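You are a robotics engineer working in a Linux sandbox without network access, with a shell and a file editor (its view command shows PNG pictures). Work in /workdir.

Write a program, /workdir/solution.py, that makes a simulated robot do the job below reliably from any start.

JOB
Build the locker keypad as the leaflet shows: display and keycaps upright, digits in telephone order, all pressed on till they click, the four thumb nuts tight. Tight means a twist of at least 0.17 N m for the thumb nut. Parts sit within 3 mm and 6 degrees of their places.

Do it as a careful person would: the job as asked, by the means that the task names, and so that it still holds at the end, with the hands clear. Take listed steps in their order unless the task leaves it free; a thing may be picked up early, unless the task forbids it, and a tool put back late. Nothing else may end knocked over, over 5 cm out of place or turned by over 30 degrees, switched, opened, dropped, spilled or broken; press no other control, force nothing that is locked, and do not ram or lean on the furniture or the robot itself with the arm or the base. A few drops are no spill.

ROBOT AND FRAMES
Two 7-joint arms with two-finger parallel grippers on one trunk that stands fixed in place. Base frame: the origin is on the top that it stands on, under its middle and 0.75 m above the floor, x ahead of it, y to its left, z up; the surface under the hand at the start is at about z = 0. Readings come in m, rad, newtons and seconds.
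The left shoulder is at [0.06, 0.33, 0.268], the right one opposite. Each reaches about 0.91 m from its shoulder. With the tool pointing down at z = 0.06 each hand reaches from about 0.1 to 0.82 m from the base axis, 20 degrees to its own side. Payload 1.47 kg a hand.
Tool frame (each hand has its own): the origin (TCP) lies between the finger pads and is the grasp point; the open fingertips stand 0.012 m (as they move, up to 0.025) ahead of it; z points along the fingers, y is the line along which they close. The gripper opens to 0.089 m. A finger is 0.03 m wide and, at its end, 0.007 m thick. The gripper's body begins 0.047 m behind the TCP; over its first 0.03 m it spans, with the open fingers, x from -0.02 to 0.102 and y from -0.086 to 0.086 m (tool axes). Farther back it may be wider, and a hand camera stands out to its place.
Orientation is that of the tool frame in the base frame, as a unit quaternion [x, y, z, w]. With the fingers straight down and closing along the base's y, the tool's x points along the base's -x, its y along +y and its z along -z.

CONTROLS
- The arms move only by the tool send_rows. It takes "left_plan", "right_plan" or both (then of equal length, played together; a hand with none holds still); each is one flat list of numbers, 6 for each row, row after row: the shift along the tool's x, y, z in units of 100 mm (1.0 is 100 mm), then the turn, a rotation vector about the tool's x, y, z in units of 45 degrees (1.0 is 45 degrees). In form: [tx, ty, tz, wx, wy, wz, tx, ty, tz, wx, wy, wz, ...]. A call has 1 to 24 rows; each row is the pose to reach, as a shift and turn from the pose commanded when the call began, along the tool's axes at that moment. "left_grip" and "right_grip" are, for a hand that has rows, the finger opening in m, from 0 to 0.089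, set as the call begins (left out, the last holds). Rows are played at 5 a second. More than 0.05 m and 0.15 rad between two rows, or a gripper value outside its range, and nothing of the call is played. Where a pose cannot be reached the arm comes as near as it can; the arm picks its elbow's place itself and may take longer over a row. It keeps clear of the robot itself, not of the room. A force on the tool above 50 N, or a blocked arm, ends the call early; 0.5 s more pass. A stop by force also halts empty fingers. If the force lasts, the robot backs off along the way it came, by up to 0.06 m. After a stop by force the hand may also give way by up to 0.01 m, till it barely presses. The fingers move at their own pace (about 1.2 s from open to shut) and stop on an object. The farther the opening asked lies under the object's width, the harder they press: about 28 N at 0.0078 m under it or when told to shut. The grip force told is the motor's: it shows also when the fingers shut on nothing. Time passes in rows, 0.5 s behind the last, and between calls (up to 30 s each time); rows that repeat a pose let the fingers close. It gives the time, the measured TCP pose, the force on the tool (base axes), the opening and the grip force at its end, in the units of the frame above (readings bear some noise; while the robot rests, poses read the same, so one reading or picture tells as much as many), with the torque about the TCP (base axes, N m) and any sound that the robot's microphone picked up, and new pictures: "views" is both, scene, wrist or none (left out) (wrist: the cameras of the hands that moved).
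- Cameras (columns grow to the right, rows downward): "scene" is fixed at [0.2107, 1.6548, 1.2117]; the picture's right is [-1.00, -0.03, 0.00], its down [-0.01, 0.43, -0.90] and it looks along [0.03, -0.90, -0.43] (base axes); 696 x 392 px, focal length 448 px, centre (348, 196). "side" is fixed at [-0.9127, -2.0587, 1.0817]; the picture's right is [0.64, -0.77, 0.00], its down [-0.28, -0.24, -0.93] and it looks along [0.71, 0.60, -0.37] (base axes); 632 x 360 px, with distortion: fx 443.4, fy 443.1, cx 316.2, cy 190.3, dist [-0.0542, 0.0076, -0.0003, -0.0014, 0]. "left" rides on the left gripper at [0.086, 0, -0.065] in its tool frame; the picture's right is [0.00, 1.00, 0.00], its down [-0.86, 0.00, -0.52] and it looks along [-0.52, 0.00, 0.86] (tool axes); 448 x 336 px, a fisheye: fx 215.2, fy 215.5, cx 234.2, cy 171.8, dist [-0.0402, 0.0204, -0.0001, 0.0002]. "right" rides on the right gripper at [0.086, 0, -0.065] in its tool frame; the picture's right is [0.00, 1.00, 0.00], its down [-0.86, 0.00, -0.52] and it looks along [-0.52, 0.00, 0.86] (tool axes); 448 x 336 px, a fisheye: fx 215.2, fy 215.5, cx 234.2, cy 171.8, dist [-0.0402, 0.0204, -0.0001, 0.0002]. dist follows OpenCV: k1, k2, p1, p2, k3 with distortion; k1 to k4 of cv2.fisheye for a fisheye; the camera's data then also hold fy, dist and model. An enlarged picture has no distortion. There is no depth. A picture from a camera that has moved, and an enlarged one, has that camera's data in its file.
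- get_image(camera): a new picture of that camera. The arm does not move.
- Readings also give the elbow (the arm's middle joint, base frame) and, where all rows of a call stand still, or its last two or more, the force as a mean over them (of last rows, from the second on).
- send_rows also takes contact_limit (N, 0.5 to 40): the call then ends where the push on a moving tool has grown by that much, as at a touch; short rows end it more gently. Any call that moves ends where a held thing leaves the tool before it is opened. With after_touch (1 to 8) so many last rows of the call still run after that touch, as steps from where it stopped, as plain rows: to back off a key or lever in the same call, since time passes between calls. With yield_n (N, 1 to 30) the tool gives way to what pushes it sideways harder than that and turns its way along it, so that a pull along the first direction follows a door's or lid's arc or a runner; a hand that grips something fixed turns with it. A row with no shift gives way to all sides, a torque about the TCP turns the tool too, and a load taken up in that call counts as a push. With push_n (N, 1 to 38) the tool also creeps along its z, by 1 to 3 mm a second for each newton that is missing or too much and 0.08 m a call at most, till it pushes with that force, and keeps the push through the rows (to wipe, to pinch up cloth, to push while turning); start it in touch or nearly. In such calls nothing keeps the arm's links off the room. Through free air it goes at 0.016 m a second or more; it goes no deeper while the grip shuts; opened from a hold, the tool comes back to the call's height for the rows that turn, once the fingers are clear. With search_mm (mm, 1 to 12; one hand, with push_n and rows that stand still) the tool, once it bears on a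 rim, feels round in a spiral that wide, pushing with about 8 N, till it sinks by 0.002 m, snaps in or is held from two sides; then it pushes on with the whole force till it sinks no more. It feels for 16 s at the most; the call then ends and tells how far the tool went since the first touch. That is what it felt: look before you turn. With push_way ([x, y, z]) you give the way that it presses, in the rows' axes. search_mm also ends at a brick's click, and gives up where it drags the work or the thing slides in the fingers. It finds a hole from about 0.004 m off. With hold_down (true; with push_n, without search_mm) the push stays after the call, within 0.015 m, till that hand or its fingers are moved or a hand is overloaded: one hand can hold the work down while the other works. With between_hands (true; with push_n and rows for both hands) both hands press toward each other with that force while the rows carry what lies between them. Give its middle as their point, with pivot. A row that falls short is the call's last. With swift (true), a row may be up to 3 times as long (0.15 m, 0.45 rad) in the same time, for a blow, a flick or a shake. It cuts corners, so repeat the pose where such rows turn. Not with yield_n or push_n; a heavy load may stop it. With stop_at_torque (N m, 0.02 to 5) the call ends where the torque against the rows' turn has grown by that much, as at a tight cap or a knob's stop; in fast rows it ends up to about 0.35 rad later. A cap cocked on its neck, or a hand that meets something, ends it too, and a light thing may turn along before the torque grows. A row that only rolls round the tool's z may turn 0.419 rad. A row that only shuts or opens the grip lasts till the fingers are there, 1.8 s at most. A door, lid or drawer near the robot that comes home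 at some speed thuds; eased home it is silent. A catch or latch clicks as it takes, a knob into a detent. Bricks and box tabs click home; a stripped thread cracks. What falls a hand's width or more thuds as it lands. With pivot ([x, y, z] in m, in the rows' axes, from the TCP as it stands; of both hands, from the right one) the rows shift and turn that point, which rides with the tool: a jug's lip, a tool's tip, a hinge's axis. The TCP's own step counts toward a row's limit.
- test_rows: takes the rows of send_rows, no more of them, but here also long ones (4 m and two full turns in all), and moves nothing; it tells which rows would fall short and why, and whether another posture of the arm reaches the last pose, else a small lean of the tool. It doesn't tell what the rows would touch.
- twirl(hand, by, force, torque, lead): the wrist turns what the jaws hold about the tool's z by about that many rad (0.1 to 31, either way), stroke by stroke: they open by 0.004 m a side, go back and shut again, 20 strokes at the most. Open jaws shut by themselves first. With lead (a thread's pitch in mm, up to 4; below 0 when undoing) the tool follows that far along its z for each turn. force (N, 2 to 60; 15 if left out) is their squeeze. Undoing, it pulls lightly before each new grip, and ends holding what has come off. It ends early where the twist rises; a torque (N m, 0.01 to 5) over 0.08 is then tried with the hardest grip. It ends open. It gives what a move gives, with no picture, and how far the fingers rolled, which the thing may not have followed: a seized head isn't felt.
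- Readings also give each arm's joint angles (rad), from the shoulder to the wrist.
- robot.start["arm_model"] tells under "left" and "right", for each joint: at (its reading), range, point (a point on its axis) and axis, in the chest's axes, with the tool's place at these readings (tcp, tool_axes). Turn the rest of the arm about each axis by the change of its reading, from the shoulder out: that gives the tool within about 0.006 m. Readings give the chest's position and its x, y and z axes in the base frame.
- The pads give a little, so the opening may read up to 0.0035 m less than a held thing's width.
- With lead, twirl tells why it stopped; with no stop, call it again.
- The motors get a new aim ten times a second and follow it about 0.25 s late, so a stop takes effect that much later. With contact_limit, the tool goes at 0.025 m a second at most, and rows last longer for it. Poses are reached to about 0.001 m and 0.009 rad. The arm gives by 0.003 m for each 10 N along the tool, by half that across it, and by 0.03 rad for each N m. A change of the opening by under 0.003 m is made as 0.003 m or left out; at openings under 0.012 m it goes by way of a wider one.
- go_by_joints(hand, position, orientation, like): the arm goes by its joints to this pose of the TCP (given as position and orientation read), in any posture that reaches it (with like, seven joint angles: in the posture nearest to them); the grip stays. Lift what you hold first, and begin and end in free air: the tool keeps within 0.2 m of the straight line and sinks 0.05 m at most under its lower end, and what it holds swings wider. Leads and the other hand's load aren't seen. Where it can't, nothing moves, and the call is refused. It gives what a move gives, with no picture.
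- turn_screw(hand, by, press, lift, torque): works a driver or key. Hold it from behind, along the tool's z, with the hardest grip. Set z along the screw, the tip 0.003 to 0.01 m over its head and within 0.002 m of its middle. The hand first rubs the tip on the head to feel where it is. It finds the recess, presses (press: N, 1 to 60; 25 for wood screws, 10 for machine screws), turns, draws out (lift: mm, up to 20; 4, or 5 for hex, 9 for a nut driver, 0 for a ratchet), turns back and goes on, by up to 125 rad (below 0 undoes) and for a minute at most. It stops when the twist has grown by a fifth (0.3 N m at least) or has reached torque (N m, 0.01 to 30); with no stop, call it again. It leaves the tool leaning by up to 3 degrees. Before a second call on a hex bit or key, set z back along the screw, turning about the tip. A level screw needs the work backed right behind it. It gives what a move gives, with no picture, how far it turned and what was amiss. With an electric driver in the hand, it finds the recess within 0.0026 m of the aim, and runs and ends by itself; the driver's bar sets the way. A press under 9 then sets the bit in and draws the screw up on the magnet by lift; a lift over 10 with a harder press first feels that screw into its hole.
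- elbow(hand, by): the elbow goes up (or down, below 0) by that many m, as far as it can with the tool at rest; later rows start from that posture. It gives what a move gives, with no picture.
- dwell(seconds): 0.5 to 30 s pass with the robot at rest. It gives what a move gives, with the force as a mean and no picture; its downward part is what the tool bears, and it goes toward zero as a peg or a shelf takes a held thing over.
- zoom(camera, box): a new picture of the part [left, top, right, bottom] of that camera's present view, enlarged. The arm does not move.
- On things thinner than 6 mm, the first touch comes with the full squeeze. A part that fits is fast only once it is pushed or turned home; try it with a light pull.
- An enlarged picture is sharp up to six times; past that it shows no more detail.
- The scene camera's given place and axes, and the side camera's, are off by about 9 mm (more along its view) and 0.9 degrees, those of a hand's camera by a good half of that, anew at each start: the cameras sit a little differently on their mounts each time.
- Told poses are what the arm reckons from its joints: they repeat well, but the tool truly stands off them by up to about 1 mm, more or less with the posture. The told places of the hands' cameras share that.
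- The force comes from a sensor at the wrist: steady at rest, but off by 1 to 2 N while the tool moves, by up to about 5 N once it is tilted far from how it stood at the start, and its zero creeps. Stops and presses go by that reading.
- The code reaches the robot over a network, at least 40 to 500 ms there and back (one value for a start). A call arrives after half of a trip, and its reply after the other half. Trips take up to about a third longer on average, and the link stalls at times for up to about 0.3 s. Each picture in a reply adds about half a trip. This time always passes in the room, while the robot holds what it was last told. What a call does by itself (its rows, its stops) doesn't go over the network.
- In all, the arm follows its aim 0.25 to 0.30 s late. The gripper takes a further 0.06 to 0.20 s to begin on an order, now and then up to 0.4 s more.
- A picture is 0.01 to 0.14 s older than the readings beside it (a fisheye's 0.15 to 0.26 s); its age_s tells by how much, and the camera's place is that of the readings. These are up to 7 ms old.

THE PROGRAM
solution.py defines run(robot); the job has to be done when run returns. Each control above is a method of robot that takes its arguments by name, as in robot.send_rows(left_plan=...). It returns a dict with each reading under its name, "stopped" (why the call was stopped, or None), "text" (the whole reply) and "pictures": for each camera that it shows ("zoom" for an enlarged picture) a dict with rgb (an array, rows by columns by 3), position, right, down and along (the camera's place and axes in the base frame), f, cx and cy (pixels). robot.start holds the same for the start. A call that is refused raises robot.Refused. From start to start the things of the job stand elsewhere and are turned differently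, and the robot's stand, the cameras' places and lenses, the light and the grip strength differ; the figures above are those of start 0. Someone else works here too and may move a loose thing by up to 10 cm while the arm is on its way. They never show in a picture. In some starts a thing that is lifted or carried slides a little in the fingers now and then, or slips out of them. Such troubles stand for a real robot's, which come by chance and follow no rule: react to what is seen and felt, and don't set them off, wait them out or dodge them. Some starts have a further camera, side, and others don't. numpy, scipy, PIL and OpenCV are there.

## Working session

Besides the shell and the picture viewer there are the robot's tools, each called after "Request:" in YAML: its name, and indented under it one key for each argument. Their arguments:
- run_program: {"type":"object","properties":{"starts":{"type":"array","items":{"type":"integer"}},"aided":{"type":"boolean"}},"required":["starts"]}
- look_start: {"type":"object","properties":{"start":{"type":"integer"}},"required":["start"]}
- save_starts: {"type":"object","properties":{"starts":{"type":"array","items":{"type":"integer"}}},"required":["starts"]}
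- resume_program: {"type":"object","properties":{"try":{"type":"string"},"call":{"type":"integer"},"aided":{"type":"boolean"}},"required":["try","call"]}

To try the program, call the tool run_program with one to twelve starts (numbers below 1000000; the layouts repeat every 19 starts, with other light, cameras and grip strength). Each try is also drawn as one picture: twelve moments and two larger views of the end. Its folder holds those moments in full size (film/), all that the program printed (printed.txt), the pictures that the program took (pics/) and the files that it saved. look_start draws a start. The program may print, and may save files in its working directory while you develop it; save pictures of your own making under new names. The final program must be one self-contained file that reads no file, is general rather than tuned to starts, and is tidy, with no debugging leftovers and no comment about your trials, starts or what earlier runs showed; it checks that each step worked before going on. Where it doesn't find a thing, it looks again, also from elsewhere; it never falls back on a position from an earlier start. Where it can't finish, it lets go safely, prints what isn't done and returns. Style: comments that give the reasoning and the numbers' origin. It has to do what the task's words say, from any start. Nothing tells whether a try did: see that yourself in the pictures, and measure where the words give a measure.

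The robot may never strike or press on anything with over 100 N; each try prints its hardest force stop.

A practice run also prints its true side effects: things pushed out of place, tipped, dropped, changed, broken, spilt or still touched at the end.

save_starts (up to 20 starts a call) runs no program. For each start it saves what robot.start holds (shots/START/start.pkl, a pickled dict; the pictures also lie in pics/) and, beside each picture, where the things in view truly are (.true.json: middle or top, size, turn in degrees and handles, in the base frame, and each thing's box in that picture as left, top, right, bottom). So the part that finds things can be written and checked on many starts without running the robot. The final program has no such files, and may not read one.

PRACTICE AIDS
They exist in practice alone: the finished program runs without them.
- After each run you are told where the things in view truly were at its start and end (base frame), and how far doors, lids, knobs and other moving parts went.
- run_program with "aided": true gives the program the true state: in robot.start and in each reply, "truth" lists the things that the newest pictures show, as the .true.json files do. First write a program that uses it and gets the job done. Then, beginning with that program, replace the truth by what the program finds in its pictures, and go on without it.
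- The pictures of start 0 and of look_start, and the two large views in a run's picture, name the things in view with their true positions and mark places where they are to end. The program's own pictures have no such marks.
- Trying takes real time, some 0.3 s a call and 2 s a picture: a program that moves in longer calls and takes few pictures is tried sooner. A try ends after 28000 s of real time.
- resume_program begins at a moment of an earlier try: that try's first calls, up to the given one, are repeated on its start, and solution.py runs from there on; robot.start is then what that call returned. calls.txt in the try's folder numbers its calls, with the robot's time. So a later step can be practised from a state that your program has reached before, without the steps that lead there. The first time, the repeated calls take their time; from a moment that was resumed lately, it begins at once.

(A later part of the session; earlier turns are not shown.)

```bash
cd /workdir && cmp solution.py old/final_041.py && echo same && wc -l solution.py src/*.py && ls runs | tail -15
```

```text
same
  1924 solution.py
   147 src/a_base.py
   179 src/b_parts.py
   193 src/c_vision.py
   126 src/c_wprints.py
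   202 src/d_arm.py
   174 src/d_map.py
   326 src/e_bench.py
   276 src/f_handling.py
   328 src/g_job.py
    16 src/x_data.py
    64 src/x_dbg.py
  3955 total
040_start124
040_start127
040_start132
041_start122
041_start125
041_start126
041_start128
041_start129
041_start130
041_start131
041_start136
041_start139
041_start142
041_start146
041_start151
```

```bash
cd /workdir && cat src/f_handling.py
```

```text
# ---------------------------------------------------------------- picking up and setting down

Grip = collections.namedtuple("Grip", "centres width depth yaws release")

# Per part: the points that it may be gripped round, its width there, how far the fingertips go
# past that point, the tool's yaws, and the opening that lets it go once it is fitted (all in mm).
# The plate is taken by a flange and the board by its middle switch, with the camera over
# a long side: from there the board leaves the housing in sight.
GRIPS = {BOARD: Grip([(-4, 0, 2)], 16, 0, (90, 270), 27),
         PLATE: Grip([(0, 83.75, 3), (0, -83.75, 3)], 2.5, 0, (0, 180), 16),
         DISPLAY: Grip([(0, 0, 0)], 40, -1, (90, 270), 44),
         CAP: Grip([(0, 0, 0)], 28, 0.5, range(0, 360, 90), 32),
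         NUT: Grip([(0, 0, 0)], 24.4, 4, range(0, 360, 20), 34)}

# The tilts (degrees) from which a part that is let go settles upright, on its side or upside
# down, with a good margin to its tipping angles, and the price of the regrips that follow.
RESTS = {CAP: [(0, 30, 0), (90, 15, 10), (180, 30, 20)],
         NUT: [(0, 20, 0), (90, 12, 10), (180, 25, 20)],
         DISPLAY: [(0, 25, 0)]}

# The hand's height for taking a big part back: one that has slid may dangle by its edge.
HIGH = 0.2


def grip_pose(shape, centre, yaw, pitch, offset, deeper):
    """The tool's pose in the part's frame, pitched about the closing line, with the part an
    offset along the pads and deeper between them than usual (degrees and mm)."""
    grip, R = GRIPS[shape], down(yaw * DEG, pitch * DEG)
    return Pose(MM * np.array(centre) - R @ (offset * MM, 0, tip_length(grip.width * MM) - (grip.depth + deeper) * MM), R)


def square_in_hand(shape, hold):
    """Whether a part that is held like this can be pushed straight onto its seat."""
    if shape in BIG:
        return True
    usual = grip_pose(shape, (0, 0, 0), 0, 0, 0, 0).inverse()
    return -hold.R[2, 2] > np.cos(13 * DEG) and abs(hold.p[0]) < 7.5 * MM and hold.p[2] - usual.p[2] < 4.5 * MM


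def ways_down(shape, hold):
    """How a held part can be left on a flat top: (price, the hand's lean, the part's height when
    it is let go, the drop from there), the best first."""
    corners = np.vstack([np.c_[solid.corners, np.full(8, 1.5 * MM if solid.high[2] > 0 else 6 * MM)]
                         for solid in gripper(GRIPS[shape].width * MM)])
    ways = []
    for lean in np.arange(-75, 46, 5):
        R = down(0, lean * DEG)
        lying = R @ hold.R
        height = shape.depth(lying)
        drop = max(0, (corners[:, 3] - (corners[:, :3] - hold.p) @ R[2]).max() - height)
        for rest, allowed, price in RESTS[shape]:
            off = abs(Pose(R=lying).tilt / DEG - rest)
            if off <= allowed and drop < 5 * MM:
                ways.append((price + 3 * (off / allowed) ** 2 + abs(lean) / 40 + drop / (2 * MM), lean * DEG, height + drop, drop))
    return sorted(ways)


@functools.cache
def price_of_hold(shape, pitch, offset, deeper):
    """The trouble that a grip leaves: none if the part can go straight to its seat."""
    grip = GRIPS[shape]
    hold = grip_pose(shape, grip.centres[0], grip.yaws[0], pitch, offset, deeper).inverse()
    unsure = abs(offset) / 6 + max(-deeper, 0) / 3
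    direct = unsure + abs(pitch) / 10 if square_in_hand(shape, hold) else np.inf
    ways = [] if shape in BIG else ways_down(shape, hold)
    return direct, 7 + unsure / 2 + (ways[0][0] if ways else np.inf)


class Handling(Finding):
    """Gets a loose part into a hand so that it can be fitted, by way of regrips if it lies awkwardly."""

    def seat(self, part, label=None):
        """Where the part belongs; the heights are those of the parts' origins in the finished keypad."""
        housing, board, label = self.fitted[0], self.has(BOARD), label or part.label
        if part.shape in BIG:
            return housing.pose @ Pose((14 if part.shape is BOARD else 28.5) * MM * Z)
        if part.shape is NUT:
            return housing.pose @ Pose(np.r_[label, 38] * MM)
        if part.shape is DISPLAY:
            return board.pose @ Pose((94 * MM, 0, 9 * MM))
        return board.pose @ Pose(np.r_[KEY_PLACES[KEY_ORDER.index(label)], 24.6] * MM)

    def on_seat(self, part, hold):
        """The tool's pose that has the part on its seat. A nut is put on in the middle of the hand's swing."""
        seat = self.seat(part)
        if part.shape is NUT:
            seat = flat(*seat.p, part.swing.mean() + Pose(R=FINGERS_DOWN @ hold.R).yaw)
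        return seat @ hold.inverse()

    def assign(self, arm, part):
        """Settles which arm fits the part: this one, unless the seat is a strain for it. A nut
        gets a bare stud, and the range of yaws that the hand can swing through there."""
        taken = [other.label for other in self.fitted]  # a cap whose sign is among these was misread
        labels = [label for label in (STUD_PLACES if part.shape is NUT else [part.label]) if label and label not in taken]
        options = [(max(fitter.strain(Pose(self.seat(part, label).p, FINGERS_DOWN)), 0.015), fitter is not arm, k, fitter, label)
                   for k, label in enumerate(labels) for fitter in self.arms]
        part.fitter, part.label = min(options)[3:] if options else (arm, None)
        if part.shape is NUT:
            place, solids = self.seat(part).p + 0.02 * Z, self.solids(part)
            yaws = np.arctan2(*(place - part.fitter.shoulder)[1::-1]) + np.arange(20, 341, 10) * DEG
            runs = ndimage.label([clearance([Pose(place + up * Z, down(yaw)) for up in (0, 0.04)], hand_points(36), solids) > 1.5 * MM
                                  for yaw in yaws])[0]
            if not runs.any():
                raise Trouble("there is no room round a stud")
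            part.swing = yaws[runs == np.bincount(runs)[1:].argmax() + 1][[0, -1]]
            log('stud', part.label, part.fitter.name, np.degrees(part.swing))

    def price_of_fitting(self, arm, part, hold):
        """How awkward it is to fit the part held like this; infinite where it cannot be done.
        The fingers' blocks are a little larger than the fingers, so they may overlap a neighbour by 0.7 mm."""
        if part.label is None or arm is not part.fitter or not square_in_hand(part.shape, hold):
            return np.inf
        tool = self.on_seat(part, hold)
        room = clearance([tool, tool.shifted(0.03 * Z)], hand_points(GRIPS[part.shape].release), self.solids(part))
        if room < -0.7 * MM or abs(arm.twist(tool)) > 3.0 or arm.strain(tool) > OUT_OF_REACH:
            return np.inf
        return 2 * max(0.8 - room / MM, 0) + arm.awkwardness(tool) / 5 * (part.shape is not NUT)

    def grips(self, arm, part):
        """All ways to take the part, the best first: (price, what names the hand's orientation, the tool's
        pose, the hold, whether the part is to go straight to its seat). A part that leans may also be
        taken with the closing line nearer to level; the pads then square it."""
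        shape, options = part.shape, []
        small = shape not in BIG
        for centre, yaw in itertools.product(GRIPS[shape].centres, GRIPS[shape].yaws):
            axis = part.pose.R @ down(yaw * DEG)[:, 1]
            for level in (0, 0.5, 1) if abs(axis[2]) > 0.1 else (1,):
                squaring = swing(axis, unit(axis * [1, 1, 1 - level]))
                squared = Pose(part.pose.p, turn(squaring) @ part.pose.R)
                for pitch in range(-180, 180, 10) if small else (0,):
                    tool = squared @ grip_pose(shape, centre, yaw, pitch, 0, 0)
                    if (np.linalg.norm(squaring) > 28 * DEG or abs(axis[2]) > 0.7 or tool.R[2, 2] > -0.3
                            or arm.strain(tool) > OUT_OF_REACH):
                        continue
                    price = np.linalg.norm(squaring) / (8 * DEG) + 2 * (1 + tool.R[2, 2]) + arm.effort(tool) / 5
                    for shifts in itertools.product((0, 3, -3, 6, -6, 11, -11), (0, 3, -3, -5.5)) if small else [(0, 0)]:
                        options += [(price + more, (level, centre, yaw, pitch), squared, shifts, direct)
                                    for more, direct in zip(price_of_hold(shape, pitch, *shifts), (True, False))
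                                    if more < np.inf]
        for price, name, squared, shifts, direct in sorted(options, key=lambda option: option[0]):
            tool = grip_pose(shape, *name[1:], *shifts)
            yield price, name, squared @ tool, tool.inverse(), direct

    def best_grips(self, arm, part):
        """The best few grips that have room round them, each with the hand turned another way:
        (price, the tool's pose, the hold, the opening)."""
        width = round(GRIPS[part.shape].width)
        others = [solid for solid in self.solids(part) if solid.distance(part.pose.p) < 0.35]
        best = {}
        for price, name, tool, hold, direct in self.grips(arm, part):
            prices = sorted(grip[0] for grip in best.values())
            if len(prices) >= 8 and price > prices[2] or prices and price > prices[0] + 30:
                break
            for opening, cramped in ((width + 16, 0), (width + 9, 0.5)):
                to_beat = best.get(name, [np.inf])[0]
                points = hand_points(opening)
                if price + cramped < to_beat and clearance([tool], points, others) > MM:
                    room = clearance([tool @ Pose(-k * 0.012 * Z) for k in range(5)], points, others + part.solids())
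                    total = price + cramped + max(3.5 - room / MM, 0) + (self.price_of_fitting(arm, part, hold) if direct else 0)
                    if room > MM and total < to_beat:
                        best[name] = total, tool, hold, opening * MM
        return sorted(best.values(), key=lambda grip: grip[0])[:8]

    def pick(self, arm, part, views):
        """Takes up a part that has just been examined in these views."""
        shape, grips = part.shape, self.best_grips(arm, part)
        aims = [Aim(tool @ Pose(-0.05 * Z), [tool, tool.shifted(0.055 * Z)], opening) for _, tool, _, opening in grips]
        log('grips', [round(g[0], 1) for g in grips])
        _, tool, hold, _ = grips[self.reach(arm, aims, f"grip the {shape.name}")]
        log('grip', ps(tool), 'lean', round(np.degrees(np.arccos(np.clip(-tool.R[2, 2], -1, 1)))), 'hold', hs(hold), arm.opening, 'strain', round(arm.strain(tool), 3))
        # A last look from right above, as someone may have moved the part meanwhile.
        view = arm.look(part.pose.p, 0.12 if shape in BIG else 0.06)
        freedom = ON_A_SURFACE if shape in BIG else ANYHOW * np.repeat([0.5, 0.02 if shape is NUT else 0.5], 3)
        pose = locate(part.outline, part.pose, views + [view], freedom)[0]
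        still_there = fit(part.outline, pose, [view], (4, 2), ANYHOW * 0.1)[1]
        log('last look', ps(pose), round(still_there, 2)); note([view], part.outline, pose, 'last')
        if still_there < 0.45:
            raise Trouble(f"the {shape.name} is not where it was")
        tool, part.pose = pose @ part.pose.inverse() @ tool, pose
        arm.move(tool @ Pose(-0.022 * Z))
        arm.feel(tool, 4, 4 * MM)
        if gap(arm.pose, tool)[0] > 3 * MM:
            raise Trouble(f"a finger met something on its way to the {shape.name}")
        arm.grip(0)
        log('gripped', arm.opening, (arm.pose.inverse() @ tool).p * 1000)
        self.check_grip(arm, shape)
        # The pads centre the part along the closing line and leave it where it is otherwise.
        arm.held, arm.hold = part, hold.shifted((arm.pose.inverse() @ tool).p * [1, 0, 1])
        self.loose.remove(part)
        arm.move(arm.pose.shifted(0.01 * Z), arm.pose.shifted(0.055 * Z), stride=0.012)
        self.second_opinion(arm, self.see_hold(arm))

    @staticmethod
    def check_grip(arm, shape):
        """The pads give by up to 3.5 mm, and a nut's knurls or a slight skew add to the width."""
        width = GRIPS[shape].width * MM
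        if not max(width - 3.5 * MM, 1.5 * MM) < arm.opening < width + 5 * MM:
            raise Trouble(f"the {shape.name} is not rightly in the fingers")

    def see_hold(self, arm):
        """Measures how the part sits in the fingers now; it can slide along the pads and turn between them."""
        part, expected = arm.held, arm.pose @ arm.hold
        self.check_grip(arm, part.shape)
        view = arm.look(expected.p, 0.13 if part.shape in BIG else 0.06 if part.shape is DISPLAY else 0.032)
        freedom = np.array([3 * MM, MM, 2 * MM, 0.03, 0.04, 0.01] if part.shape in BIG else [5 * MM, MM, 3 * MM, 0.02, 0.2, 0.02])
        pose, share = locate(part.outline, expected, [view], freedom, arm.pose.R)
        if share < 0.65:
            log('   hold?', hs(arm.pose.inverse() @ pose), round(share, 2))
            wider = locate(part.outline, expected, [view], freedom * [2.5, 1, 3, 1.5, 2, 1.5], arm.pose.R, count=300)
            pose, share = wider if wider[1] > share + 0.05 else (pose, share)
        log('hold', hs(arm.hold), '->', hs(arm.pose.inverse() @ pose), round(share, 2)); note([view], part.outline, pose, 'hold')
        if share < 0.5:
            raise Trouble(f"the {part.shape.name} is not rightly in the fingers")
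        arm.hold = arm.pose.inverse() @ pose
        return view

    @staticmethod
    def second_opinion(arm, view):
        """In the fingers a small part is seen from nearer than ever. A print that now reads
        otherwise than before leaves the part without a label, so that it is examined anew."""
        part, pose = arm.held, arm.pose @ arm.hold
        if part.shape is NUT and gap(way_up(pose, [view]), pose)[1] > 90 * DEG:
            log('DOUBT')
            arm.hold = arm.hold @ Pose(R=turn(np.pi * X))
        elif part.label in INK:
            upright, label, correlation = read_print(part.shape, pose, [view])
            log('   in hand', label, round(correlation, 2))
            if correlation > 0.55 and (label != part.label or gap(upright, pose)[1] > 45 * DEG):
                log('DOUBT')
                part.label = None

    def free_spots(self, arms):
        """Places on the mat with room all round, those best that are roomy, near the first arm's
        hand, and at a handy 0.4 m from the arms' columns."""
        spots = self.mat.apply([(x, y, 0.01) for x in np.arange(0.05, 0.32, 0.02) for y in np.arange(-0.41, 0.42, 0.02)])
        room = np.min([solid.distance(spots) for solid in self.solids(floors=False)], 0)
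        prices = np.linalg.norm(spots - arms[0].pose.p, axis=1) - 8 * np.minimum(room, 0.07)
        prices += 3 * np.max([abs(np.linalg.norm((spots - arm.shoulder)[:, :2], axis=1) - 0.4) for arm in arms], 0)
        chosen = []
        for k in np.argsort(prices):
            if room[k] > 0.035 and all(np.linalg.norm(spots[k] - other) > 0.06 for other in chosen):
                chosen.append(spots[k])
        return chosen[:5]

    def places_to_leave(self, arm, opening):
        """The best few of (the tool's pose, the drop from there) for leaving the held part: a big
        one where it came from, a small one on a free spot, as upright as the hand can turn it."""
        part, options = arm.held, []
        if part.shape in BIG:
            return [(part.pose @ arm.hold.inverse(), 0)]
        for (price, lean, height, drop), (rank, spot), yaw in itertools.product(
                ways_down(part.shape, arm.hold), enumerate(self.free_spots([arm, part.fitter])), range(0, 360, 30)):
            R = down(yaw * DEG, lean)
            tool = Pose((*spot[:2], MAT_TOP + height) - R @ arm.hold.p, R)
            if arm.strain(tool) < OUT_OF_REACH:
                options.append((price + rank / 3 + arm.effort(tool) / 5, tool, drop))
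        points, solids = self.load(arm, opening), self.solids(floors=False)
        free = ((tool, drop) for _, tool, drop in sorted(options, key=lambda option: option[0])
                if clearance([tool, tool @ Pose(-0.04 * Z)], points, solids) > 6 * MM)
        return list(itertools.islice(free, 8))

    def set_down(self, arm):
        """Leaves the held part on the mat, feeling for the touch."""
        part, opening = arm.held, (GRIPS[arm.held.shape].width + 12) * MM
        places = self.places_to_leave(arm, opening)
        aims = [Aim(tool.shifted((HIGH - tool.p[2] if part.shape in BIG else 0.035) * Z), [tool]) for tool, _ in places]
        tool, drop = places[self.reach(arm, aims, f"set the {part.shape.name} down")]
        log('set down', ps(tool), 'lean', round(np.degrees(np.arccos(np.clip(-tool.R[2, 2], -1, 1)))), 'part', ps(tool @ arm.hold), 'drop', drop * 1000)
        if not arm.feel(tool.shifted(5 * MM * Z), 3, 4 * MM)["stopped"]:
            arm.feel(tool.shifted(-MM * Z * (drop == 0)), 2.5, MM)
        part.pose, part.rough, part.floor, part.label = arm.pose @ arm.hold, part.shape not in BIG, 0.0, None
        self.loose.append(part)
        arm.release(opening)
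        arm.withdraw()
```

```bash
cd /workdir && cat src/e_bench.py
```

```text
# ---------------------------------------------------------------- moving among the things

@functools.cache
def hand_points(opening_mm):
    """Points on the hand, each with the room it needs: the fingers' shape is known to
    1 mm, the rest only roughly."""
    solids = gripper(opening_mm * MM)
    skins = [(solid.skin(5 * MM), 0) if solid.high[2] > 0 else (solid.skin(16 * MM), 4 * MM) for solid in solids]
    return np.vstack([np.c_[skin, np.full(len(skin), room)] for skin, room in skins])


def clearance(poses, points, solids):
    """The least room, up to 30 mm, that points (tool frame, as in hand_points) keep from the solids."""
    places = np.vstack([pose.apply(points[:, :3]) for pose in poses])
    room = np.tile(points[:, 3], len(poses))
    low, high = places.min(0) - 0.03, places.max(0) + 0.03
    least = 0.03
    for solid in solids:
        if (solid.bounds[1] > low).all() and (solid.bounds[0] < high).all():
            near = places[:, 2] < solid.bounds[1][2] + 0.03
            least = (solid.distance(places[near]) - room[near]).min(initial=least)
    return least


class Part:
    """A part of the keypad. One that was only seen from afar is rough: its place may be 5 mm off.
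    Its label tells which seat it belongs on: a cap's sign, a nut's stud, another part's name.
    One that has fallen on other things has a floor: it lies that much higher than usual."""

    def __init__(self, shape, pose, rough=False, floor=0.0):
        self.shape, self.pose, self.rough, self.floor = shape, pose, rough, floor
        self.label, self.fitter, self.done = None, None, False
        self.swing, self.turned = None, 0.0  # a nut's free range of yaws, and how far it has been run down

    def solids(self):
        if not self.rough:
            return self.shape.placed(self.pose)
        half = self.shape.solids[0].high[:2] + 5 * MM if self.shape is DISPLAY else (0.018, 0.018)
        return [Box((*half, 0), (-half[0], -half[1], 0.032), flat(*self.pose.p[:2], 0, self.pose.yaw))]

    @property
    def outline(self):
        return printed(self.shape, self.label) if self.label in INK else self.shape


# Where a hand is to go, the poses that it must be able to reach from there, and its opening on the way.
Aim = collections.namedtuple("Aim", "pose then grip", defaults=((), None))


class Motion:
    """What is known to stand on the table, and the ways of the hands among it."""

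    def __init__(self, robot):
        readings = dict(robot.start)
        self.left, self.right = self.arms = [Arm(robot, name, readings) for name in ("left", "right")]
        self.mat = None
        self.loose, self.fitted = [], []  # the first of the fitted is the housing itself
        # The arms' columns, and the camera pole with its foot.
        self.own = [solid.moved(Pose(arm.shoulder * [1, 1, 0])) for arm in self.arms for solid in disc(72, (0, 330))]
        self.own += [block((-50, 50), (-50, 50), (0, 60)), block((-100, 30), (-35, 35), (0, 900))]

    def solids(self, without=None, floors=True):
        fixed = [solid.moved(self.mat) for solid in ROOM + BATTENS + FLOORS * floors] if self.mat else []
        return self.own + fixed + [solid for part in self.loose + self.fitted if part is not without for solid in part.solids()]

    def load(self, arm, opening=None):
        """Points on the hand and on what it holds."""
        points = [hand_points(round((opening or arm.opening) / MM))]
        if arm.held:
            skin = np.vstack([solid.skin(8 * MM) for solid in arm.held.shape.placed(arm.hold)])
            points.append(np.c_[skin, np.zeros(len(skin))])
        return np.vstack(points)

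    @staticmethod
    def home(arm, height):
        """A place well out in front of the arm's column, where the hand can turn freely."""
        return np.array([0.44, 0.28 * arm.side, height])

    def styles(self, arm, goal, height):
        """Ways to the goal at a height: level; back from the wall; turning last; turning first;
        turning out in the open, perhaps after a step away from the table's end."""
        start, end = (Pose((*pose.p[:2], height), pose.R) for pose in (arm.pose, goal))
        inward = [Pose((np.clip(pose.p[0], 0.3, 0.42), *pose.p[1:]), pose.R) for pose in (start, end)]
        in_the_open = [Pose(self.home(arm, height), pose.R) for pose in (start, end)]
        return [[start, *corners, end, goal] for corners in (
            [], inward, [Pose(end.p, start.R)], [Pose(start.p, end.R)],
            in_the_open, [start.shifted(-0.14 * arm.side * Y), *in_the_open])]

    def way(self, arm, aim, roundabout=False):
        """Goals that lead to the aim through free air, each style as low as it clears the things; or None."""
        points, solids = self.load(arm), self.solids()
        need = min(0.012, clearance([arm.pose, aim.pose], points, solids)) - 1.5 * MM
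        height = max(arm.pose.p[2], aim.pose.p[2])
        level, *others = zip(*[self.styles(arm, aim.pose, height + lift) for lift in (0, 0.04, 0.09, 0.15)])
        for style in others if roundabout else ([[aim.pose]], level):
            goals = next((goals for goals in style if clearance(arm.route(goals, 0.015), points, solids) > need), None)
            if goals and arm.reaches([*goals, *aim.then]):
                return goals
        return None

    def go(self, arm, goals, grip=None):
        arm.move(*goals, grip=grip, stride=0.03 if arm.held else 0.04)
        arm.raise_elbow()

    def unwind(self, arm):
        """Takes the hand out into the open and untwists the arm."""
        for R in (arm.pose.R, down(np.pi)):
            aim = Aim(Pose(self.home(arm, 0.22), R))
            goals = self.way(arm, aim) or self.way(arm, aim, roundabout=True)
            if goals:
                self.go(arm, goals)

    def reach(self, arm, aims, purpose):
        """Takes the hand to the first of the aims that it has a way to, and gives that aim's index.
        If there is none, the arm's posture may be to blame, so it is unwound for a second round."""
        for unwound, roundabout in itertools.product((False, True), repeat=2):
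            if aims and unwound and not roundabout:
                log('   unwind')
                self.unwind(arm)
            for index, aim in enumerate(aims):
                goals = self.way(arm, aim, roundabout)
                if goals:
                    if index or roundabout: log('   reach', purpose, index, roundabout, len(goals))
                    self.go(arm, goals, aim.grip)
                    return index
        raise NoWay(f"the {arm.name} arm has no way to {purpose}")

    def park(self, arm):
        """Over its own end of the mat, out of the other arm's way and out of its pictures."""
        goal = Pose(self.mat.apply((0.14, arm.side * 0.46, 0.27)), down(arm.side * 90 * DEG))
        if gap(arm.pose, goal)[0] > 0.03:
            self.reach(arm, [Aim(goal, grip=0.04)], "its resting place")

    def use(self, arm):
        self.park(self.left if arm is self.right else self.right)
        return arm

    def view(self, arm, target, half, distance=0.19, earlier=()):
        """A picture of the target from a new side, 30 degrees or more from the earlier views."""
        options, yaw = [], lean_and_yaw(arm.pose.R)[1]
        for spin, lean, (ahead, aside), far in itertools.product(
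                range(0, 360, 30), (0, -15, 20, 40), ((10, -21), (10, 21), (28, 0), (-6, 0)), (1, 1.3)):
            pose = aimed(target, distance * far, down(yaw + spin * DEG, lean * DEG), ahead * DEG, aside * DEG)
            toward = unit(pose.apply(CAMERA.p) - target)
            if (toward[2] > 0.75 and arm.strain(pose) < OUT_OF_REACH
                    and all(toward @ unit(view.camera.p - target) < 0.866 for view in earlier)):
                options.append((arm.effort(pose) + abs(lean) / 15 + 4 * far - 3 * toward[2], pose))
        points, solids = self.load(arm), self.solids()
        tall = [solid for solid in solids if solid.distance(target) > 5 * MM]
        free = (Aim(pose) for _, pose in sorted(options, key=lambda option: option[0])
                if clearance([pose], points, solids) > 0.012 and not hidden(target, pose.apply(CAMERA.p), tall))
        self.reach(arm, list(itertools.islice(free, 6)), "a good view")
        return arm.look(target, half)

    def two_views(self, arm, target, half, distance=0.19):
        first = self.view(arm, target, half, distance)
        return [first, self.view(arm, target, half, distance, [first])]


# ---------------------------------------------------------------- finding the things

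# The big parts' outlines, and the heights of their origins as they are laid out.
BIG = {PLATE: ((0.3, 0.17), 0.0225), BOARD: ((0.24, 0.136), 0.014), HOUSING: ((0.3, 0.17), MAT_TOP)}


class Finding(Motion):
    """Finds the parts with the hands' cameras."""

    def __init__(self, robot):
        super().__init__(robot)
        self.shifts = itertools.cycle((0, 0.04, -0.04))  # each new survey looks from elsewhere
        self.tried = []  # the places where parts have been gone for
        self.last_seen = {}  # by shape: where to look for a big part that is not found lying flat

    def overlook(self, arm, y):
        """Two pictures from 0.45 m above that span the table's depth at this y."""
        self.reach(arm, [Aim(aimed(np.array([0.37, y, 0.01]), distance, down(arm.side * 90 * DEG, -12 * DEG), 12 * DEG, 0), grip=0.04)
                         for distance in (0.45, 0.4)], "a view of the table")
        return [arm.look(np.array([x, y - 0.04 * (arm is self.right), 0.01]), 0.16) for x in (0.25, 0.49)]

    def survey(self):
        """Looks over the whole table and finds all parts anew."""
        shift = next(self.shifts)
        if self.mat is None:
            self.mat = find_mat(self.overlook(self.left, 0.58 + shift) + self.overlook(self.left, 0.34 + shift))
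        right, left = ([view for y in stations for view in self.overlook(self.use(arm), self.mat.p[1] + y + shift)]
                       for arm, stations in ((self.right, (-0.39, -0.1)), (self.left, (0.44, 0.15))))
        if not self.fitted:
            self.calibrate(self.left, PLATE, left)
            self.calibrate(self.right, BOARD, right)
            self.mat = find_mat(left)
        views = left + right
        chart = self.chart(views, [])
        if not self.fitted:
            self.fitted = [self.find(HOUSING, views, chart)]
            self.fitted[0].done = True
        # A part that has fallen on it may hide the keypad; it is checked again before each fitting.
        last = self.fitted[0].pose
        self.shift_keypad(find_big(self.keypad(), *BIG[HOUSING], views, chart, last if len(self.fitted) > 1 else None) or last)
        note(views, self.keypad(), self.fitted[0].pose, 'survey')
        self.loose = [self.find(shape, views, self.chart(views, self.fitted)) for shape in (BOARD, PLATE) if not self.has(shape)]
        for place, shapes in self.chart(views, self.loose + self.fitted).blobs():
            near = [view for view in views if view.inside(view.project(place), 15)]
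            if near and all(solid.distance(place) > 3 * MM for part in self.loose for solid in part.solids()):
                pose, share, shape = max(((*find_small(shape, place, near), shape) for shape in shapes), key=lambda f: f[1])
                if share > (0.5 if shape is DISPLAY else 0.3):
                    self.loose.append(Part(shape, flat(*(pose.p if shape is DISPLAY else place)[:2], 0.016, pose.yaw), True))

    def chart(self, views, parts):
        """A map that leaves out the fixed things and these parts."""
        hiding = [solid.moved(self.mat) for solid in ROOM + BATTENS] + self.own
        return Map(views, self.mat, hiding + [solid for part in parts for solid in part.solids()])

    def find(self, shape, views, chart):
        pose = find_big(shape, *BIG[shape], views, chart, self.last_seen.get(shape))
        if pose is None:
            raise Trouble(f"the {shape.name} was not found")
        return Part(shape, pose)

    def calibrate(self, arm, shape, views):
        """Calibrates the arm's camera on a big part, with five views from round about it."""
        (length, _), height = BIG[shape]
        pose = self.find(shape, views, self.chart(views, [])).pose
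        self.use(arm)
        round_about = []
        for yaw, slant in ((30, 30), (90, 0), (150, 15), (215, 25), (270, 30)):
            goals = self.way(arm, Aim(aimed(pose.p, 0.28, down(arm.side * yaw * DEG, (slant - 12) * DEG), 12 * DEG, 0)))
            if goals:
                self.go(arm, goals)
                round_about.append(arm.look(pose.p, 0.56 * length))
        calibrate(arm, shape, pose, height, round_about, views)

    def has(self, shape):
        return next((part for part in self.fitted if part.shape is shape), None)

    def keypad(self):
        """The housing with all that is fitted to it as one shape; the small parts only hide edges."""
        edges, lines, solids = [], [], []
        for part in self.fitted:
            pose = self.fitted[0].pose.inverse() @ part.pose
            solids += part.shape.placed(pose)
            if part.shape in BIG:
                points = np.c_[pose.apply(part.shape.points[:, :3]), part.shape.points[:, 3:] @ pose.R.T]
                edges.append(points[~part.shape.thin])
                lines.append(points[part.shape.thin])
        return Shape("keypad", edges, solids, lines)

    def shift_keypad(self, pose):
        """Takes the keypad to lie there. Its outline is the same after a half turn, which it cannot have made."""
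        housing, last = self.fitted[0], self.fitted[0].pose
        housing.pose = flat(*pose.p[:2], MAT_TOP, last.yaw + wrap(2 * (pose.yaw - last.yaw)) / 2)
        for part in self.fitted[1:]:
            part.pose = housing.pose @ last.inverse() @ part.pose

    def find_keypad(self, views, blockers=()):
        """Finds the keypad where it was last seen, give or take the few mm that a push drags it."""
        pose, share = locate(self.keypad(), self.fitted[0].pose, views, ON_A_SURFACE * [1, 1, 0.4, 0.25, 0.25, 0.4], blockers=blockers)
        log('keypad', ps(pose), round(share, 2)); note(views, self.keypad(), pose, 'keypad')
        if share < 0.5:
            raise Trouble("the keypad is not where it was")
        self.shift_keypad(pose)

    def rummage(self, shape):
        """Looks, patch by patch, for a small part that has fallen on a big one, which the survey's map
        leaves out. The tops that it may lie on are 22 (the loose plate) to 58 mm (the caps) above the table."""
        parts = self.fitted + [part for part in self.loose if part.shape in BIG]
        tops = np.vstack([solid.skin(4 * MM) for part in parts for solid in part.solids()])
        best, most = None, 0.5
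        for big in [part for part in self.fitted[:1] + self.loose if part.shape in BIG]:
            for patch in itertools.product((-0.1, 0, 0.1), (-0.04, 0.04)):
                middle = flat(*big.pose.apply((*patch, 0))[:2], 0.045, big.pose.yaw)
                views = self.two_views(self.use(self.left if big.pose.p[1] > 0 else self.right), middle.p, 0.075)
                for x, y, floor in itertools.product(np.linspace(-0.04, 0.04, 6), np.linspace(-0.032, 0.032, 5), (0.02, 0.044)):
                    pose, share = find_small(shape, middle.apply((x, y, 0)), views, floor)
                    share -= 0.15 * self.tries(pose)
                    # It has to rest on something, and not in it as a fitted part does round its stem.
                    if (share > most and abs(min(solid.distance(tops).min() for solid in shape.placed(pose))) < 3.5 * MM
                            and all(view.inside(view.project(pose.p), 30) for view in views)):
                        best, most = pose, share
                log('rummage', best and ps(best), most); note(views, shape, best or middle, 'search')
        if best:
            self.loose.append(Part(shape, best, floor=best.p[2] - 0.02))

    def tries(self, pose):
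        """How often a part has been gone for at this place."""
        return sum(np.linalg.norm((pose.p - place)[:2]) < 0.02 for place in self.tried)

    def examine(self, arm, part):
        """Looks at a part from two sides or more, to know just how it lies and what it is."""
        shape, place, label = part.shape, part.pose.p, None
        if shape in BIG:
            views = self.two_views(arm, place, 0.17, 0.26)
            pose, share = locate(shape, part.pose, views, ANYHOW * [1, 1, 0.4, 0.2, 0.2, 0.4])
            log('big', ps(pose), round(share, 2)); note(views, shape, pose, 'big')
            if share < 0.6:
                raise Trouble(f"the {shape.name} is not where it was")
            part.pose, part.label, self.last_seen[shape] = pose, shape.name, pose
            return views
        views = self.two_views(arm, place, 0.075)
        while True:
            pose, share = find_small(shape, place, views, part.floor)
            log('examine', shape.name, ps(pose), round(share, 2), len(views))
            found = share > 0.45 and all(gap(pose, other.pose)[0] > 8 * MM for other in self.fitted if other.shape is shape)
            if found:
                pose, label = (levelled(way_up(pose, views)), None) if shape is NUT else recognise(shape, pose, views)
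            # A print that faces sideways may take four views to be seen.
            if label or found and shape is NUT or len(views) > 2 + found:
                break
            try:
                views.append(self.view(arm, place, 0.075, earlier=views))
            except NoWay:
                break
        if not found:
            note(views, shape, pose, 'missed')
            raise Trouble(f"the {shape.name} is not where it was")
        part.pose, part.label, part.rough = pose, label, False
        note(views, part.outline, pose, 'examine')
        # The neighbours' exact places tell how much room the fingers have.
        for other in self.loose:
            if other.rough and all(view.inside(view.project(other.pose.p), 50) for view in views[:2]):
                pose, share = find_small(other.shape, other.pose.p, views)
                if share > 0.5:
                    other.pose, other.rough = pose, False
        return views
```

```bash
cd /workdir && cat src/g_job.py
```

```text
# ---------------------------------------------------------------- fitting the parts

# Per part: how far above its seat it first meets something if it is off its place, how far above
# it it rests at most once it has slid on (mm), and the force that pushes it home (N). Cap and
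# display click at about 12 and 18 N; a nut stands on the thread's start.
Fit = collections.namedtuple("Fit", "entry slid force")
FITS = {BOARD: Fit(14, 2.5, 0), DISPLAY: Fit(9, 3, 22), PLATE: Fit(15, 3, 0), NUT: Fit(12.5, 8, 0), CAP: Fit(7, 2.5, 17)}


class Fitting(Handling):
    """Puts parts on their seats and makes them fast."""

    def install(self, arm, part):
        """Takes a loose part to its seat and lets it go there. While the grip, or the arm, does
        not suit the seat, the part is set down in a better way and taken anew."""
        for _ in range(7):
            views = self.examine(self.use(arm), part)
            self.assign(arm, part)
            self.pick(arm, part, views)
            if self.insert(arm):
                self.fitted.append(part)
                arm.release(GRIPS[part.shape].release * MM)
                return
            self.set_down(arm)
            arm = part.fitter
        raise Trouble(f"the {part.shape.name} could not be gripped so that it fits")

    def see_seat(self, arm):
        """Measures the seat with the camera of the hand that holds the part near it."""
        part = arm.held
        seat, held = self.seat(part).p, part.shape.placed(arm.pose @ arm.hold)
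        below = np.r_[arm.pose.apply(CAMERA.p)[:2], seat[2]]
        views = [arm.look((seat + self.fitted[0].pose.p + 2 * below) / 4, 0.14)]
        if part.shape not in BIG:
            views.append(arm.look((3 * seat + below) / 4, 0.06))
        self.find_keypad(views, held)
        if part.shape in (CAP, DISPLAY):
            # The board and the plate each have a millimetre of play.
            board = self.has(BOARD)
            blockers = held + [solid for other in self.fitted if other is not board for solid in other.solids()]
            pose, share = locate(BOARD, board.pose, views[1:], ON_A_SURFACE * [0.3, 0.3, 0.2, 0.2, 0.2, 0.1], blockers=blockers)
            log('   board', ps(board.pose.inverse() @ pose), round(share, 2))
            if share > 0.7:
                board.pose = pose

    def aim(self, arm):
        """Holds the part above its seat, a big one a little aside so that the housing shows,
        and measures both the seat and the part in the hand with the same camera."""
        part, big = arm.held, arm.held.shape in BIG
        tool, seat = self.on_seat(part, arm.hold), self.seat(part).p
        aside = unit((seat - tool.apply(CAMERA.p)) * [1, 1, 0]) * 0.05 * big
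        self.reach(arm, [Aim(tool.shifted(aside + (0.05 if big else 0.036) * Z), [tool])], f"the {part.shape.name}'s seat")
        self.see_hold(arm)
        self.see_seat(arm)

    def well_held(self, arm):
        """Whether the part can be fitted as it is held. The opening reads a flat-sided part's width
        to 0.3 mm; more means that it sits askew between the pads and would go on turned."""
        shape = arm.held.shape
        askew = shape in (CAP, DISPLAY) and arm.opening > (GRIPS[shape].width + 0.55) * MM
        return not askew and self.price_of_fitting(arm, arm.held, arm.hold) < np.inf

    def insert(self, arm):
        """Brings the held part home; gives False if it is not, or no longer, held fit for that."""
        part = arm.held
        for _ in range(3):
            if self.well_held(arm):
                self.aim(arm)
            if not self.well_held(arm):
                return False
            slid_on = self.lower(arm)
            if slid_on and self.push_home(arm):
                self.follow(arm)
                part.pose = self.on_seat(part, arm.hold) @ arm.hold
                self.check_grip(arm, part.shape)
                return True
            log('AGAIN')
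            arm.play(arm.route([arm.pose.shifted(0.035 * Z)], 0.005))
            if slid_on:  # no click: it sits askew between the pads and bears on one edge
                return False
        raise Trouble(f"the {part.shape.name} would not go home")

    def off_seat(self, arm):
        return (arm.pose @ arm.hold).p - self.seat(arm.held).p

    def slid_on(self, arm):
        """Whether the held part is down on its seat, by the hand's height."""
        log('   rel', ps((self.on_seat(arm.held, arm.hold) @ arm.hold).inverse() @ arm.pose @ arm.hold), arm.read('wrist_force'), arm.snaps)
        return self.off_seat(arm)[2] < FITS[arm.held.shape].slid * MM

    def follow(self, arm):
        """Takes the seat to be where the part has gone in: feeling for it drags the keypad by a few mm."""
        self.shift_keypad(self.fitted[0].pose.shifted(self.off_seat(arm)))

    def lower(self, arm):
        """Lowers the part onto its seat, and feels round for the seat if it stops short."""
        shape, tool = arm.held.shape, self.on_seat(arm.held, arm.hold)
        entry, arm.snaps = FITS[shape].entry, 0
        arm.move(Pose((*tool.p[:2], arm.pose.p[2]), tool.R), stride=0.015)
        if arm.feel(tool.shifted((entry + 6) * MM * Z), 6, 5 * MM)["stopped"]:
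            raise Trouble(f"something is in the way of the {shape.name}")
        arm.settle(tool.shifted((entry + 4) * MM * Z))
        log('   pre', self.slid_on(arm))
        arm.feel(arm.pose.shifted(-(entry + 8) * MM * Z), 5, 1.2 * MM)
        if self.slid_on(arm):
            return True
        arm.play([arm.pose] * 3, push_n=8, search_mm=3)
        if shape is NUT or not self.slid_on(arm):
            self.see_hold(arm)  # it may have slid in the fingers
        if shape is NUT and self.slid_on(arm):
            # No click tells a nut on its stud from one that has come down beside it.
            self.follow(arm)
            self.see_seat(arm)
            log('   beside?', self.off_seat(arm) * 1000)
            return np.linalg.norm(self.off_seat(arm)[:2]) < 2.5 * MM
        return self.slid_on(arm)

    def push_home(self, arm):
        """Presses a cap or the display down till it clicks. Sent straight down, the arm's springs
        would also push outward with 0.45 of the force, so it is sent that much toward its column."""
        force, way = FITS[arm.held.shape].force, unit(-Z - 0.45 * unit(arm.to_wrist(arm.pose)))
        for push in (force, force + 8) if force else ():
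            arm.play([arm.pose] * 8, push_n=push, push_way=[float(v) for v in arm.pose.R.T @ way])
            log('   pushed', self.slid_on(arm))
            if arm.snaps:
                return True
        return not force

    def check_seat(self, part):
        """Measures how the board or the plate lies in the housing."""
        views = self.two_views(part.fitter, part.pose.p, 0.19, 0.28)
        self.find_keypad(views)
        housing = self.fitted[0]
        if part.shape is BOARD:
            housing.pose = fit(HOUSING, housing.pose, views, (4, 2, 1.5), ON_A_SURFACE, blockers=part.solids())[0]
        part.pose, share = locate(part.shape, part.pose, views, ANYHOW * 0.4, blockers=housing.solids())
        distance, angle = gap(part.pose, self.seat(part))
        log('seated', ps(housing.pose.inverse() @ part.pose), round(share, 2)); note(views, part.shape, part.pose, 'seated')
        if share < 0.5 or distance > 3 * MM or angle > 2 * DEG:
            raise Trouble(f"the {part.shape.name} does not lie in its place")

    @staticmethod
    def roll(nut, yaw, grip, **options):
        """Sets the grip, waits three rows for the fingers, and rolls the hand to a yaw within the
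        nut's free swing, by up to 23 degrees a row. Gives the angle rolled and whether it was stopped."""
        arm, middle = nut.fitter, nut.swing.mean()

        def to_go():
            return middle + wrap(lean_and_yaw(arm.pose.R)[1] - middle) - yaw

        angle = to_go()
        count = int(abs(angle) / (23 * DEG)) + 1
        rows = [float(v) for k in range(-2, count + 1) for v in (0, 0, 0, 0, 0, angle * max(k, 0) / count / (45 * DEG))]
        reply = arm.call("send_rows", **{f"{arm.name}_plan": rows, f"{arm.name}_grip": grip}, **options)
        st(arm, reply, 'roll')
        return angle - to_go(), bool(reply["stopped"])

    def straddle(self, nut):
        """Sets the open fingers round a nut on its stud, at the beginning of a swing that the arm can follow."""
        arm = self.use(nut.fitter)
        if np.linalg.norm(arm.pose.p - nut.pose.p) > 0.04:
            self.reach(arm, [Aim(Pose(nut.pose.p + 0.06 * Z, down(nut.swing[1])), grip=0.036)], "a thumb nut")
            self.find_keypad([arm.look(self.fitted[0].pose.p / 3 + nut.pose.p * 2 / 3, 0.14)])
            arm.settle(Pose(nut.pose.p + 0.045 * Z, down(nut.swing[1])))
            if arm.feel(arm.pose.shifted(-0.025 * Z), 4, 3 * MM)["stopped"]:
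                raise Trouble("a finger met something on its way to a thumb nut")
        # The fingertips end 5 mm above the plate, level with the underside of a tight nut's disc.
        place = nut.pose.p + 0.0195 * Z
        arm.settle(Pose(place, down(nut.swing[1])))
        while np.ptp(nut.swing) > 90 * DEG and not arm.reaches([Pose(place, down(yaw)) for yaw in np.linspace(*nut.swing[::-1], 4)]):
            nut.swing[0] += 30 * DEG

    def tighten(self, nut):
        """Runs the nut down in long strokes (some 38 rad for 5 mm of thread), then tightens it
        with the hardest grip to 0.25 N m, half as much again as it needs."""
        self.straddle(nut)
        arm, (low, high) = nut.fitter, nut.swing
        for _ in range(int(70 / (high - low)) + 1):
            angle, stopped = self.roll(nut, low, 0.02, stop_at_torque=0.1)
            nut.turned += angle
            if arm.opening < 0.0215:
                break
            if stopped:
                self.roll(nut, nut.swing.mean(), 0.034)
                reply = arm.call("twirl", hand=arm.name, by=1.5, force=30, torque=0.25, lead=0.8)
                st(arm, reply, 'twirl'); log('turned', nut.turned)
                if "torque" in str(reply["stopped"]):
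                    if nut.turned > 15:
                        return
                    # Tight so soon, it is cocked on the thread: it is turned back for a new start.
                    self.roll(nut, low, 0.034)
                    nut.turned += self.roll(nut, high, 0.017)[0]
            self.roll(nut, high, 0.034)
        self.fitted.remove(nut)
        raise Trouble("a thumb nut does not run down its stud")


# ---------------------------------------------------------------- the job

# The leaflet's steps after the first, which is to lay the housing down.
STEPS = [(BOARD, 1), (DISPLAY, 1), (PLATE, 1), (NUT, 4), (CAP, 12)]
TRIES = 7  # for one part


class Job(Fitting):
    """Works through the leaflet, and begins anew from a fresh look whenever a step fails."""

    def __init__(self, robot):
        super().__init__(robot)
        self.mishaps = (Trouble, robot.Refused, ValueError, cv2.error)  # the last two: a fit without a solution
        self.stale = True  # whether the table has to be looked over

    def to_do(self):
        """The steps that are left: (shape, how many)."""
        left = [(shape, count - sum(part.done for part in self.fitted if part.shape is shape)) for shape, count in STEPS]
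        return [step for step in left if step[1]]

    def choose(self, shape):
        """The next part and the arm to take it. One that has fallen on a big one is in the way and
        comes first, then those in the open. One that gave trouble comes last, and for a change to the other arm."""
        parts = [part for part in self.loose if part.shape is shape]
        if not parts:
            raise Trouble(f"no loose {shape.name} is to be seen")
        part = min(parts, key=lambda part: (self.tries(part.pose), -part.floor, abs(part.pose.p[0] - 0.36)))
        near, far = sorted(self.arms, key=lambda arm: np.linalg.norm(part.pose.p - arm.shoulder))
        arm = far if self.tries(part.pose) % 3 == 2 and far.strain(Pose(part.pose.p, FINGERS_DOWN)) < OUT_OF_REACH else near
        self.tried.append(part.pose.p)
        log('=====', shape.name, arm.name, ps(part.pose))
        return arm, part

    def advance(self, shape, count):
        """Gets one more of the count parts of this shape done."""
        if self.stale:
            self.recover()
            self.survey()
            if shape not in BIG and sum(part.shape is shape for part in self.loose + self.fitted if not part.done) < count:
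                self.rummage(shape)
            log('survey', ps(self.mat), [(p.shape.name[0], (p.pose.p[:2] * 1000).round().tolist()) for p in self.loose + self.fitted[:1]])
            self.stale = False
        if self.fitted[-1].done:
            self.install(*self.choose(shape))
        part = self.fitted[-1]
        if shape is NUT:
            self.tighten(part)
        part.fitter.withdraw()
        if shape in BIG:
            self.check_seat(part)
        part.done = True

    def recover(self):
        """Brings the hands clear and empty, wherever a mishap has left them."""
        if self.fitted and self.fitted[-1].shape in BIG and not self.fitted[-1].done:
            part = self.fitted.pop()
            self.last_seen[part.shape] = part.pose
        for arm in self.arms:
            if arm.held:
                arm.grip(0)
            if arm.held and arm.opening < 1.5 * MM:
                self.last_seen[arm.held.shape] = arm.pose @ arm.hold
                arm.release(0.02)
            if arm.pose.p[2] < 0.13 and not arm.held:
                arm.grip(min(arm.opening + 6 * MM, 0.088))
                arm.withdraw()
            height = HIGH if arm.held and arm.held.shape in BIG else 0.15
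            if arm.pose.p[2] < height:
                arm.play(arm.route([Pose((*arm.pose.p[:2], height), arm.pose.R)], 0.012))
            arm.raise_elbow()
            if arm.held:
                self.set_down(arm)

    def build(self):
        failures = 0
        while self.to_do() and failures < TRIES:
            try:
                self.advance(*self.to_do()[0])
                failures = 0
                checkpoint(self)
            except self.mishaps as mishap:
                log("TROUBLE", mishap, __import__('traceback').format_exc() if isinstance(mishap, ValueError) else '')
                print(f"Looking anew, as {mishap}.")
                self.stale, failures = True, failures + 1

    def inspect(self):
        """A last look at the keypad, from up to four sides against glare and the fingers. Gives the
        labels of the prints that were not seen upright on their seats."""
        def reads_right(part):
            upright, label, correlation = read_print(part.shape, part.pose, views[-1:])
            log('inspect', part.label, label, round(correlation, 2))
            return label == part.label and correlation > 0.35 and gap(upright, part.pose)[1] < 45 * DEG

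        parts, views = [part for part in self.fitted if part.label in INK], []
        with contextlib.suppress(*self.mishaps):
            arm = self.use(self.left if self.fitted[0].pose.p[1] > 0 else self.right)
            while parts and len(views) < 4:
                views.append(self.view(arm, np.mean([part.pose.p for part in parts], 0), 0.15, earlier=views))
                self.find_keypad(views)
                parts = [part for part in parts if not reads_right(part)]
        return [part.label for part in parts]

    def stand_clear(self):
        """Leaves the hands empty and away from the keypad, whatever came before."""
        if self.stale:
            with contextlib.suppress(*self.mishaps):
                self.recover()
        for arm in self.arms:
            with contextlib.suppress(*self.mishaps):
                if arm.held:
                    arm.feel(Pose((*arm.pose.p[:2], 0), arm.pose.R), 3, 4 * MM)
                    arm.release(arm.opening + 8 * MM)
                    arm.withdraw()
                if self.mat:
                    self.park(arm)


def run(robot):
    job = Job(robot)
    job.build()
    undone = [f"{count} x {shape.name}" for shape, count in job.to_do()]
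    unread = [] if undone else job.inspect()
    job.stand_clear()
    if undone:
        print(f"Not fitted or not made fast: {', '.join(undone)}.")
    elif unread:
        print(f"All is fitted, but these prints were not seen upright on their seats: {', '.join(unread)}.")
    else:
        print("The keypad is built.")
```

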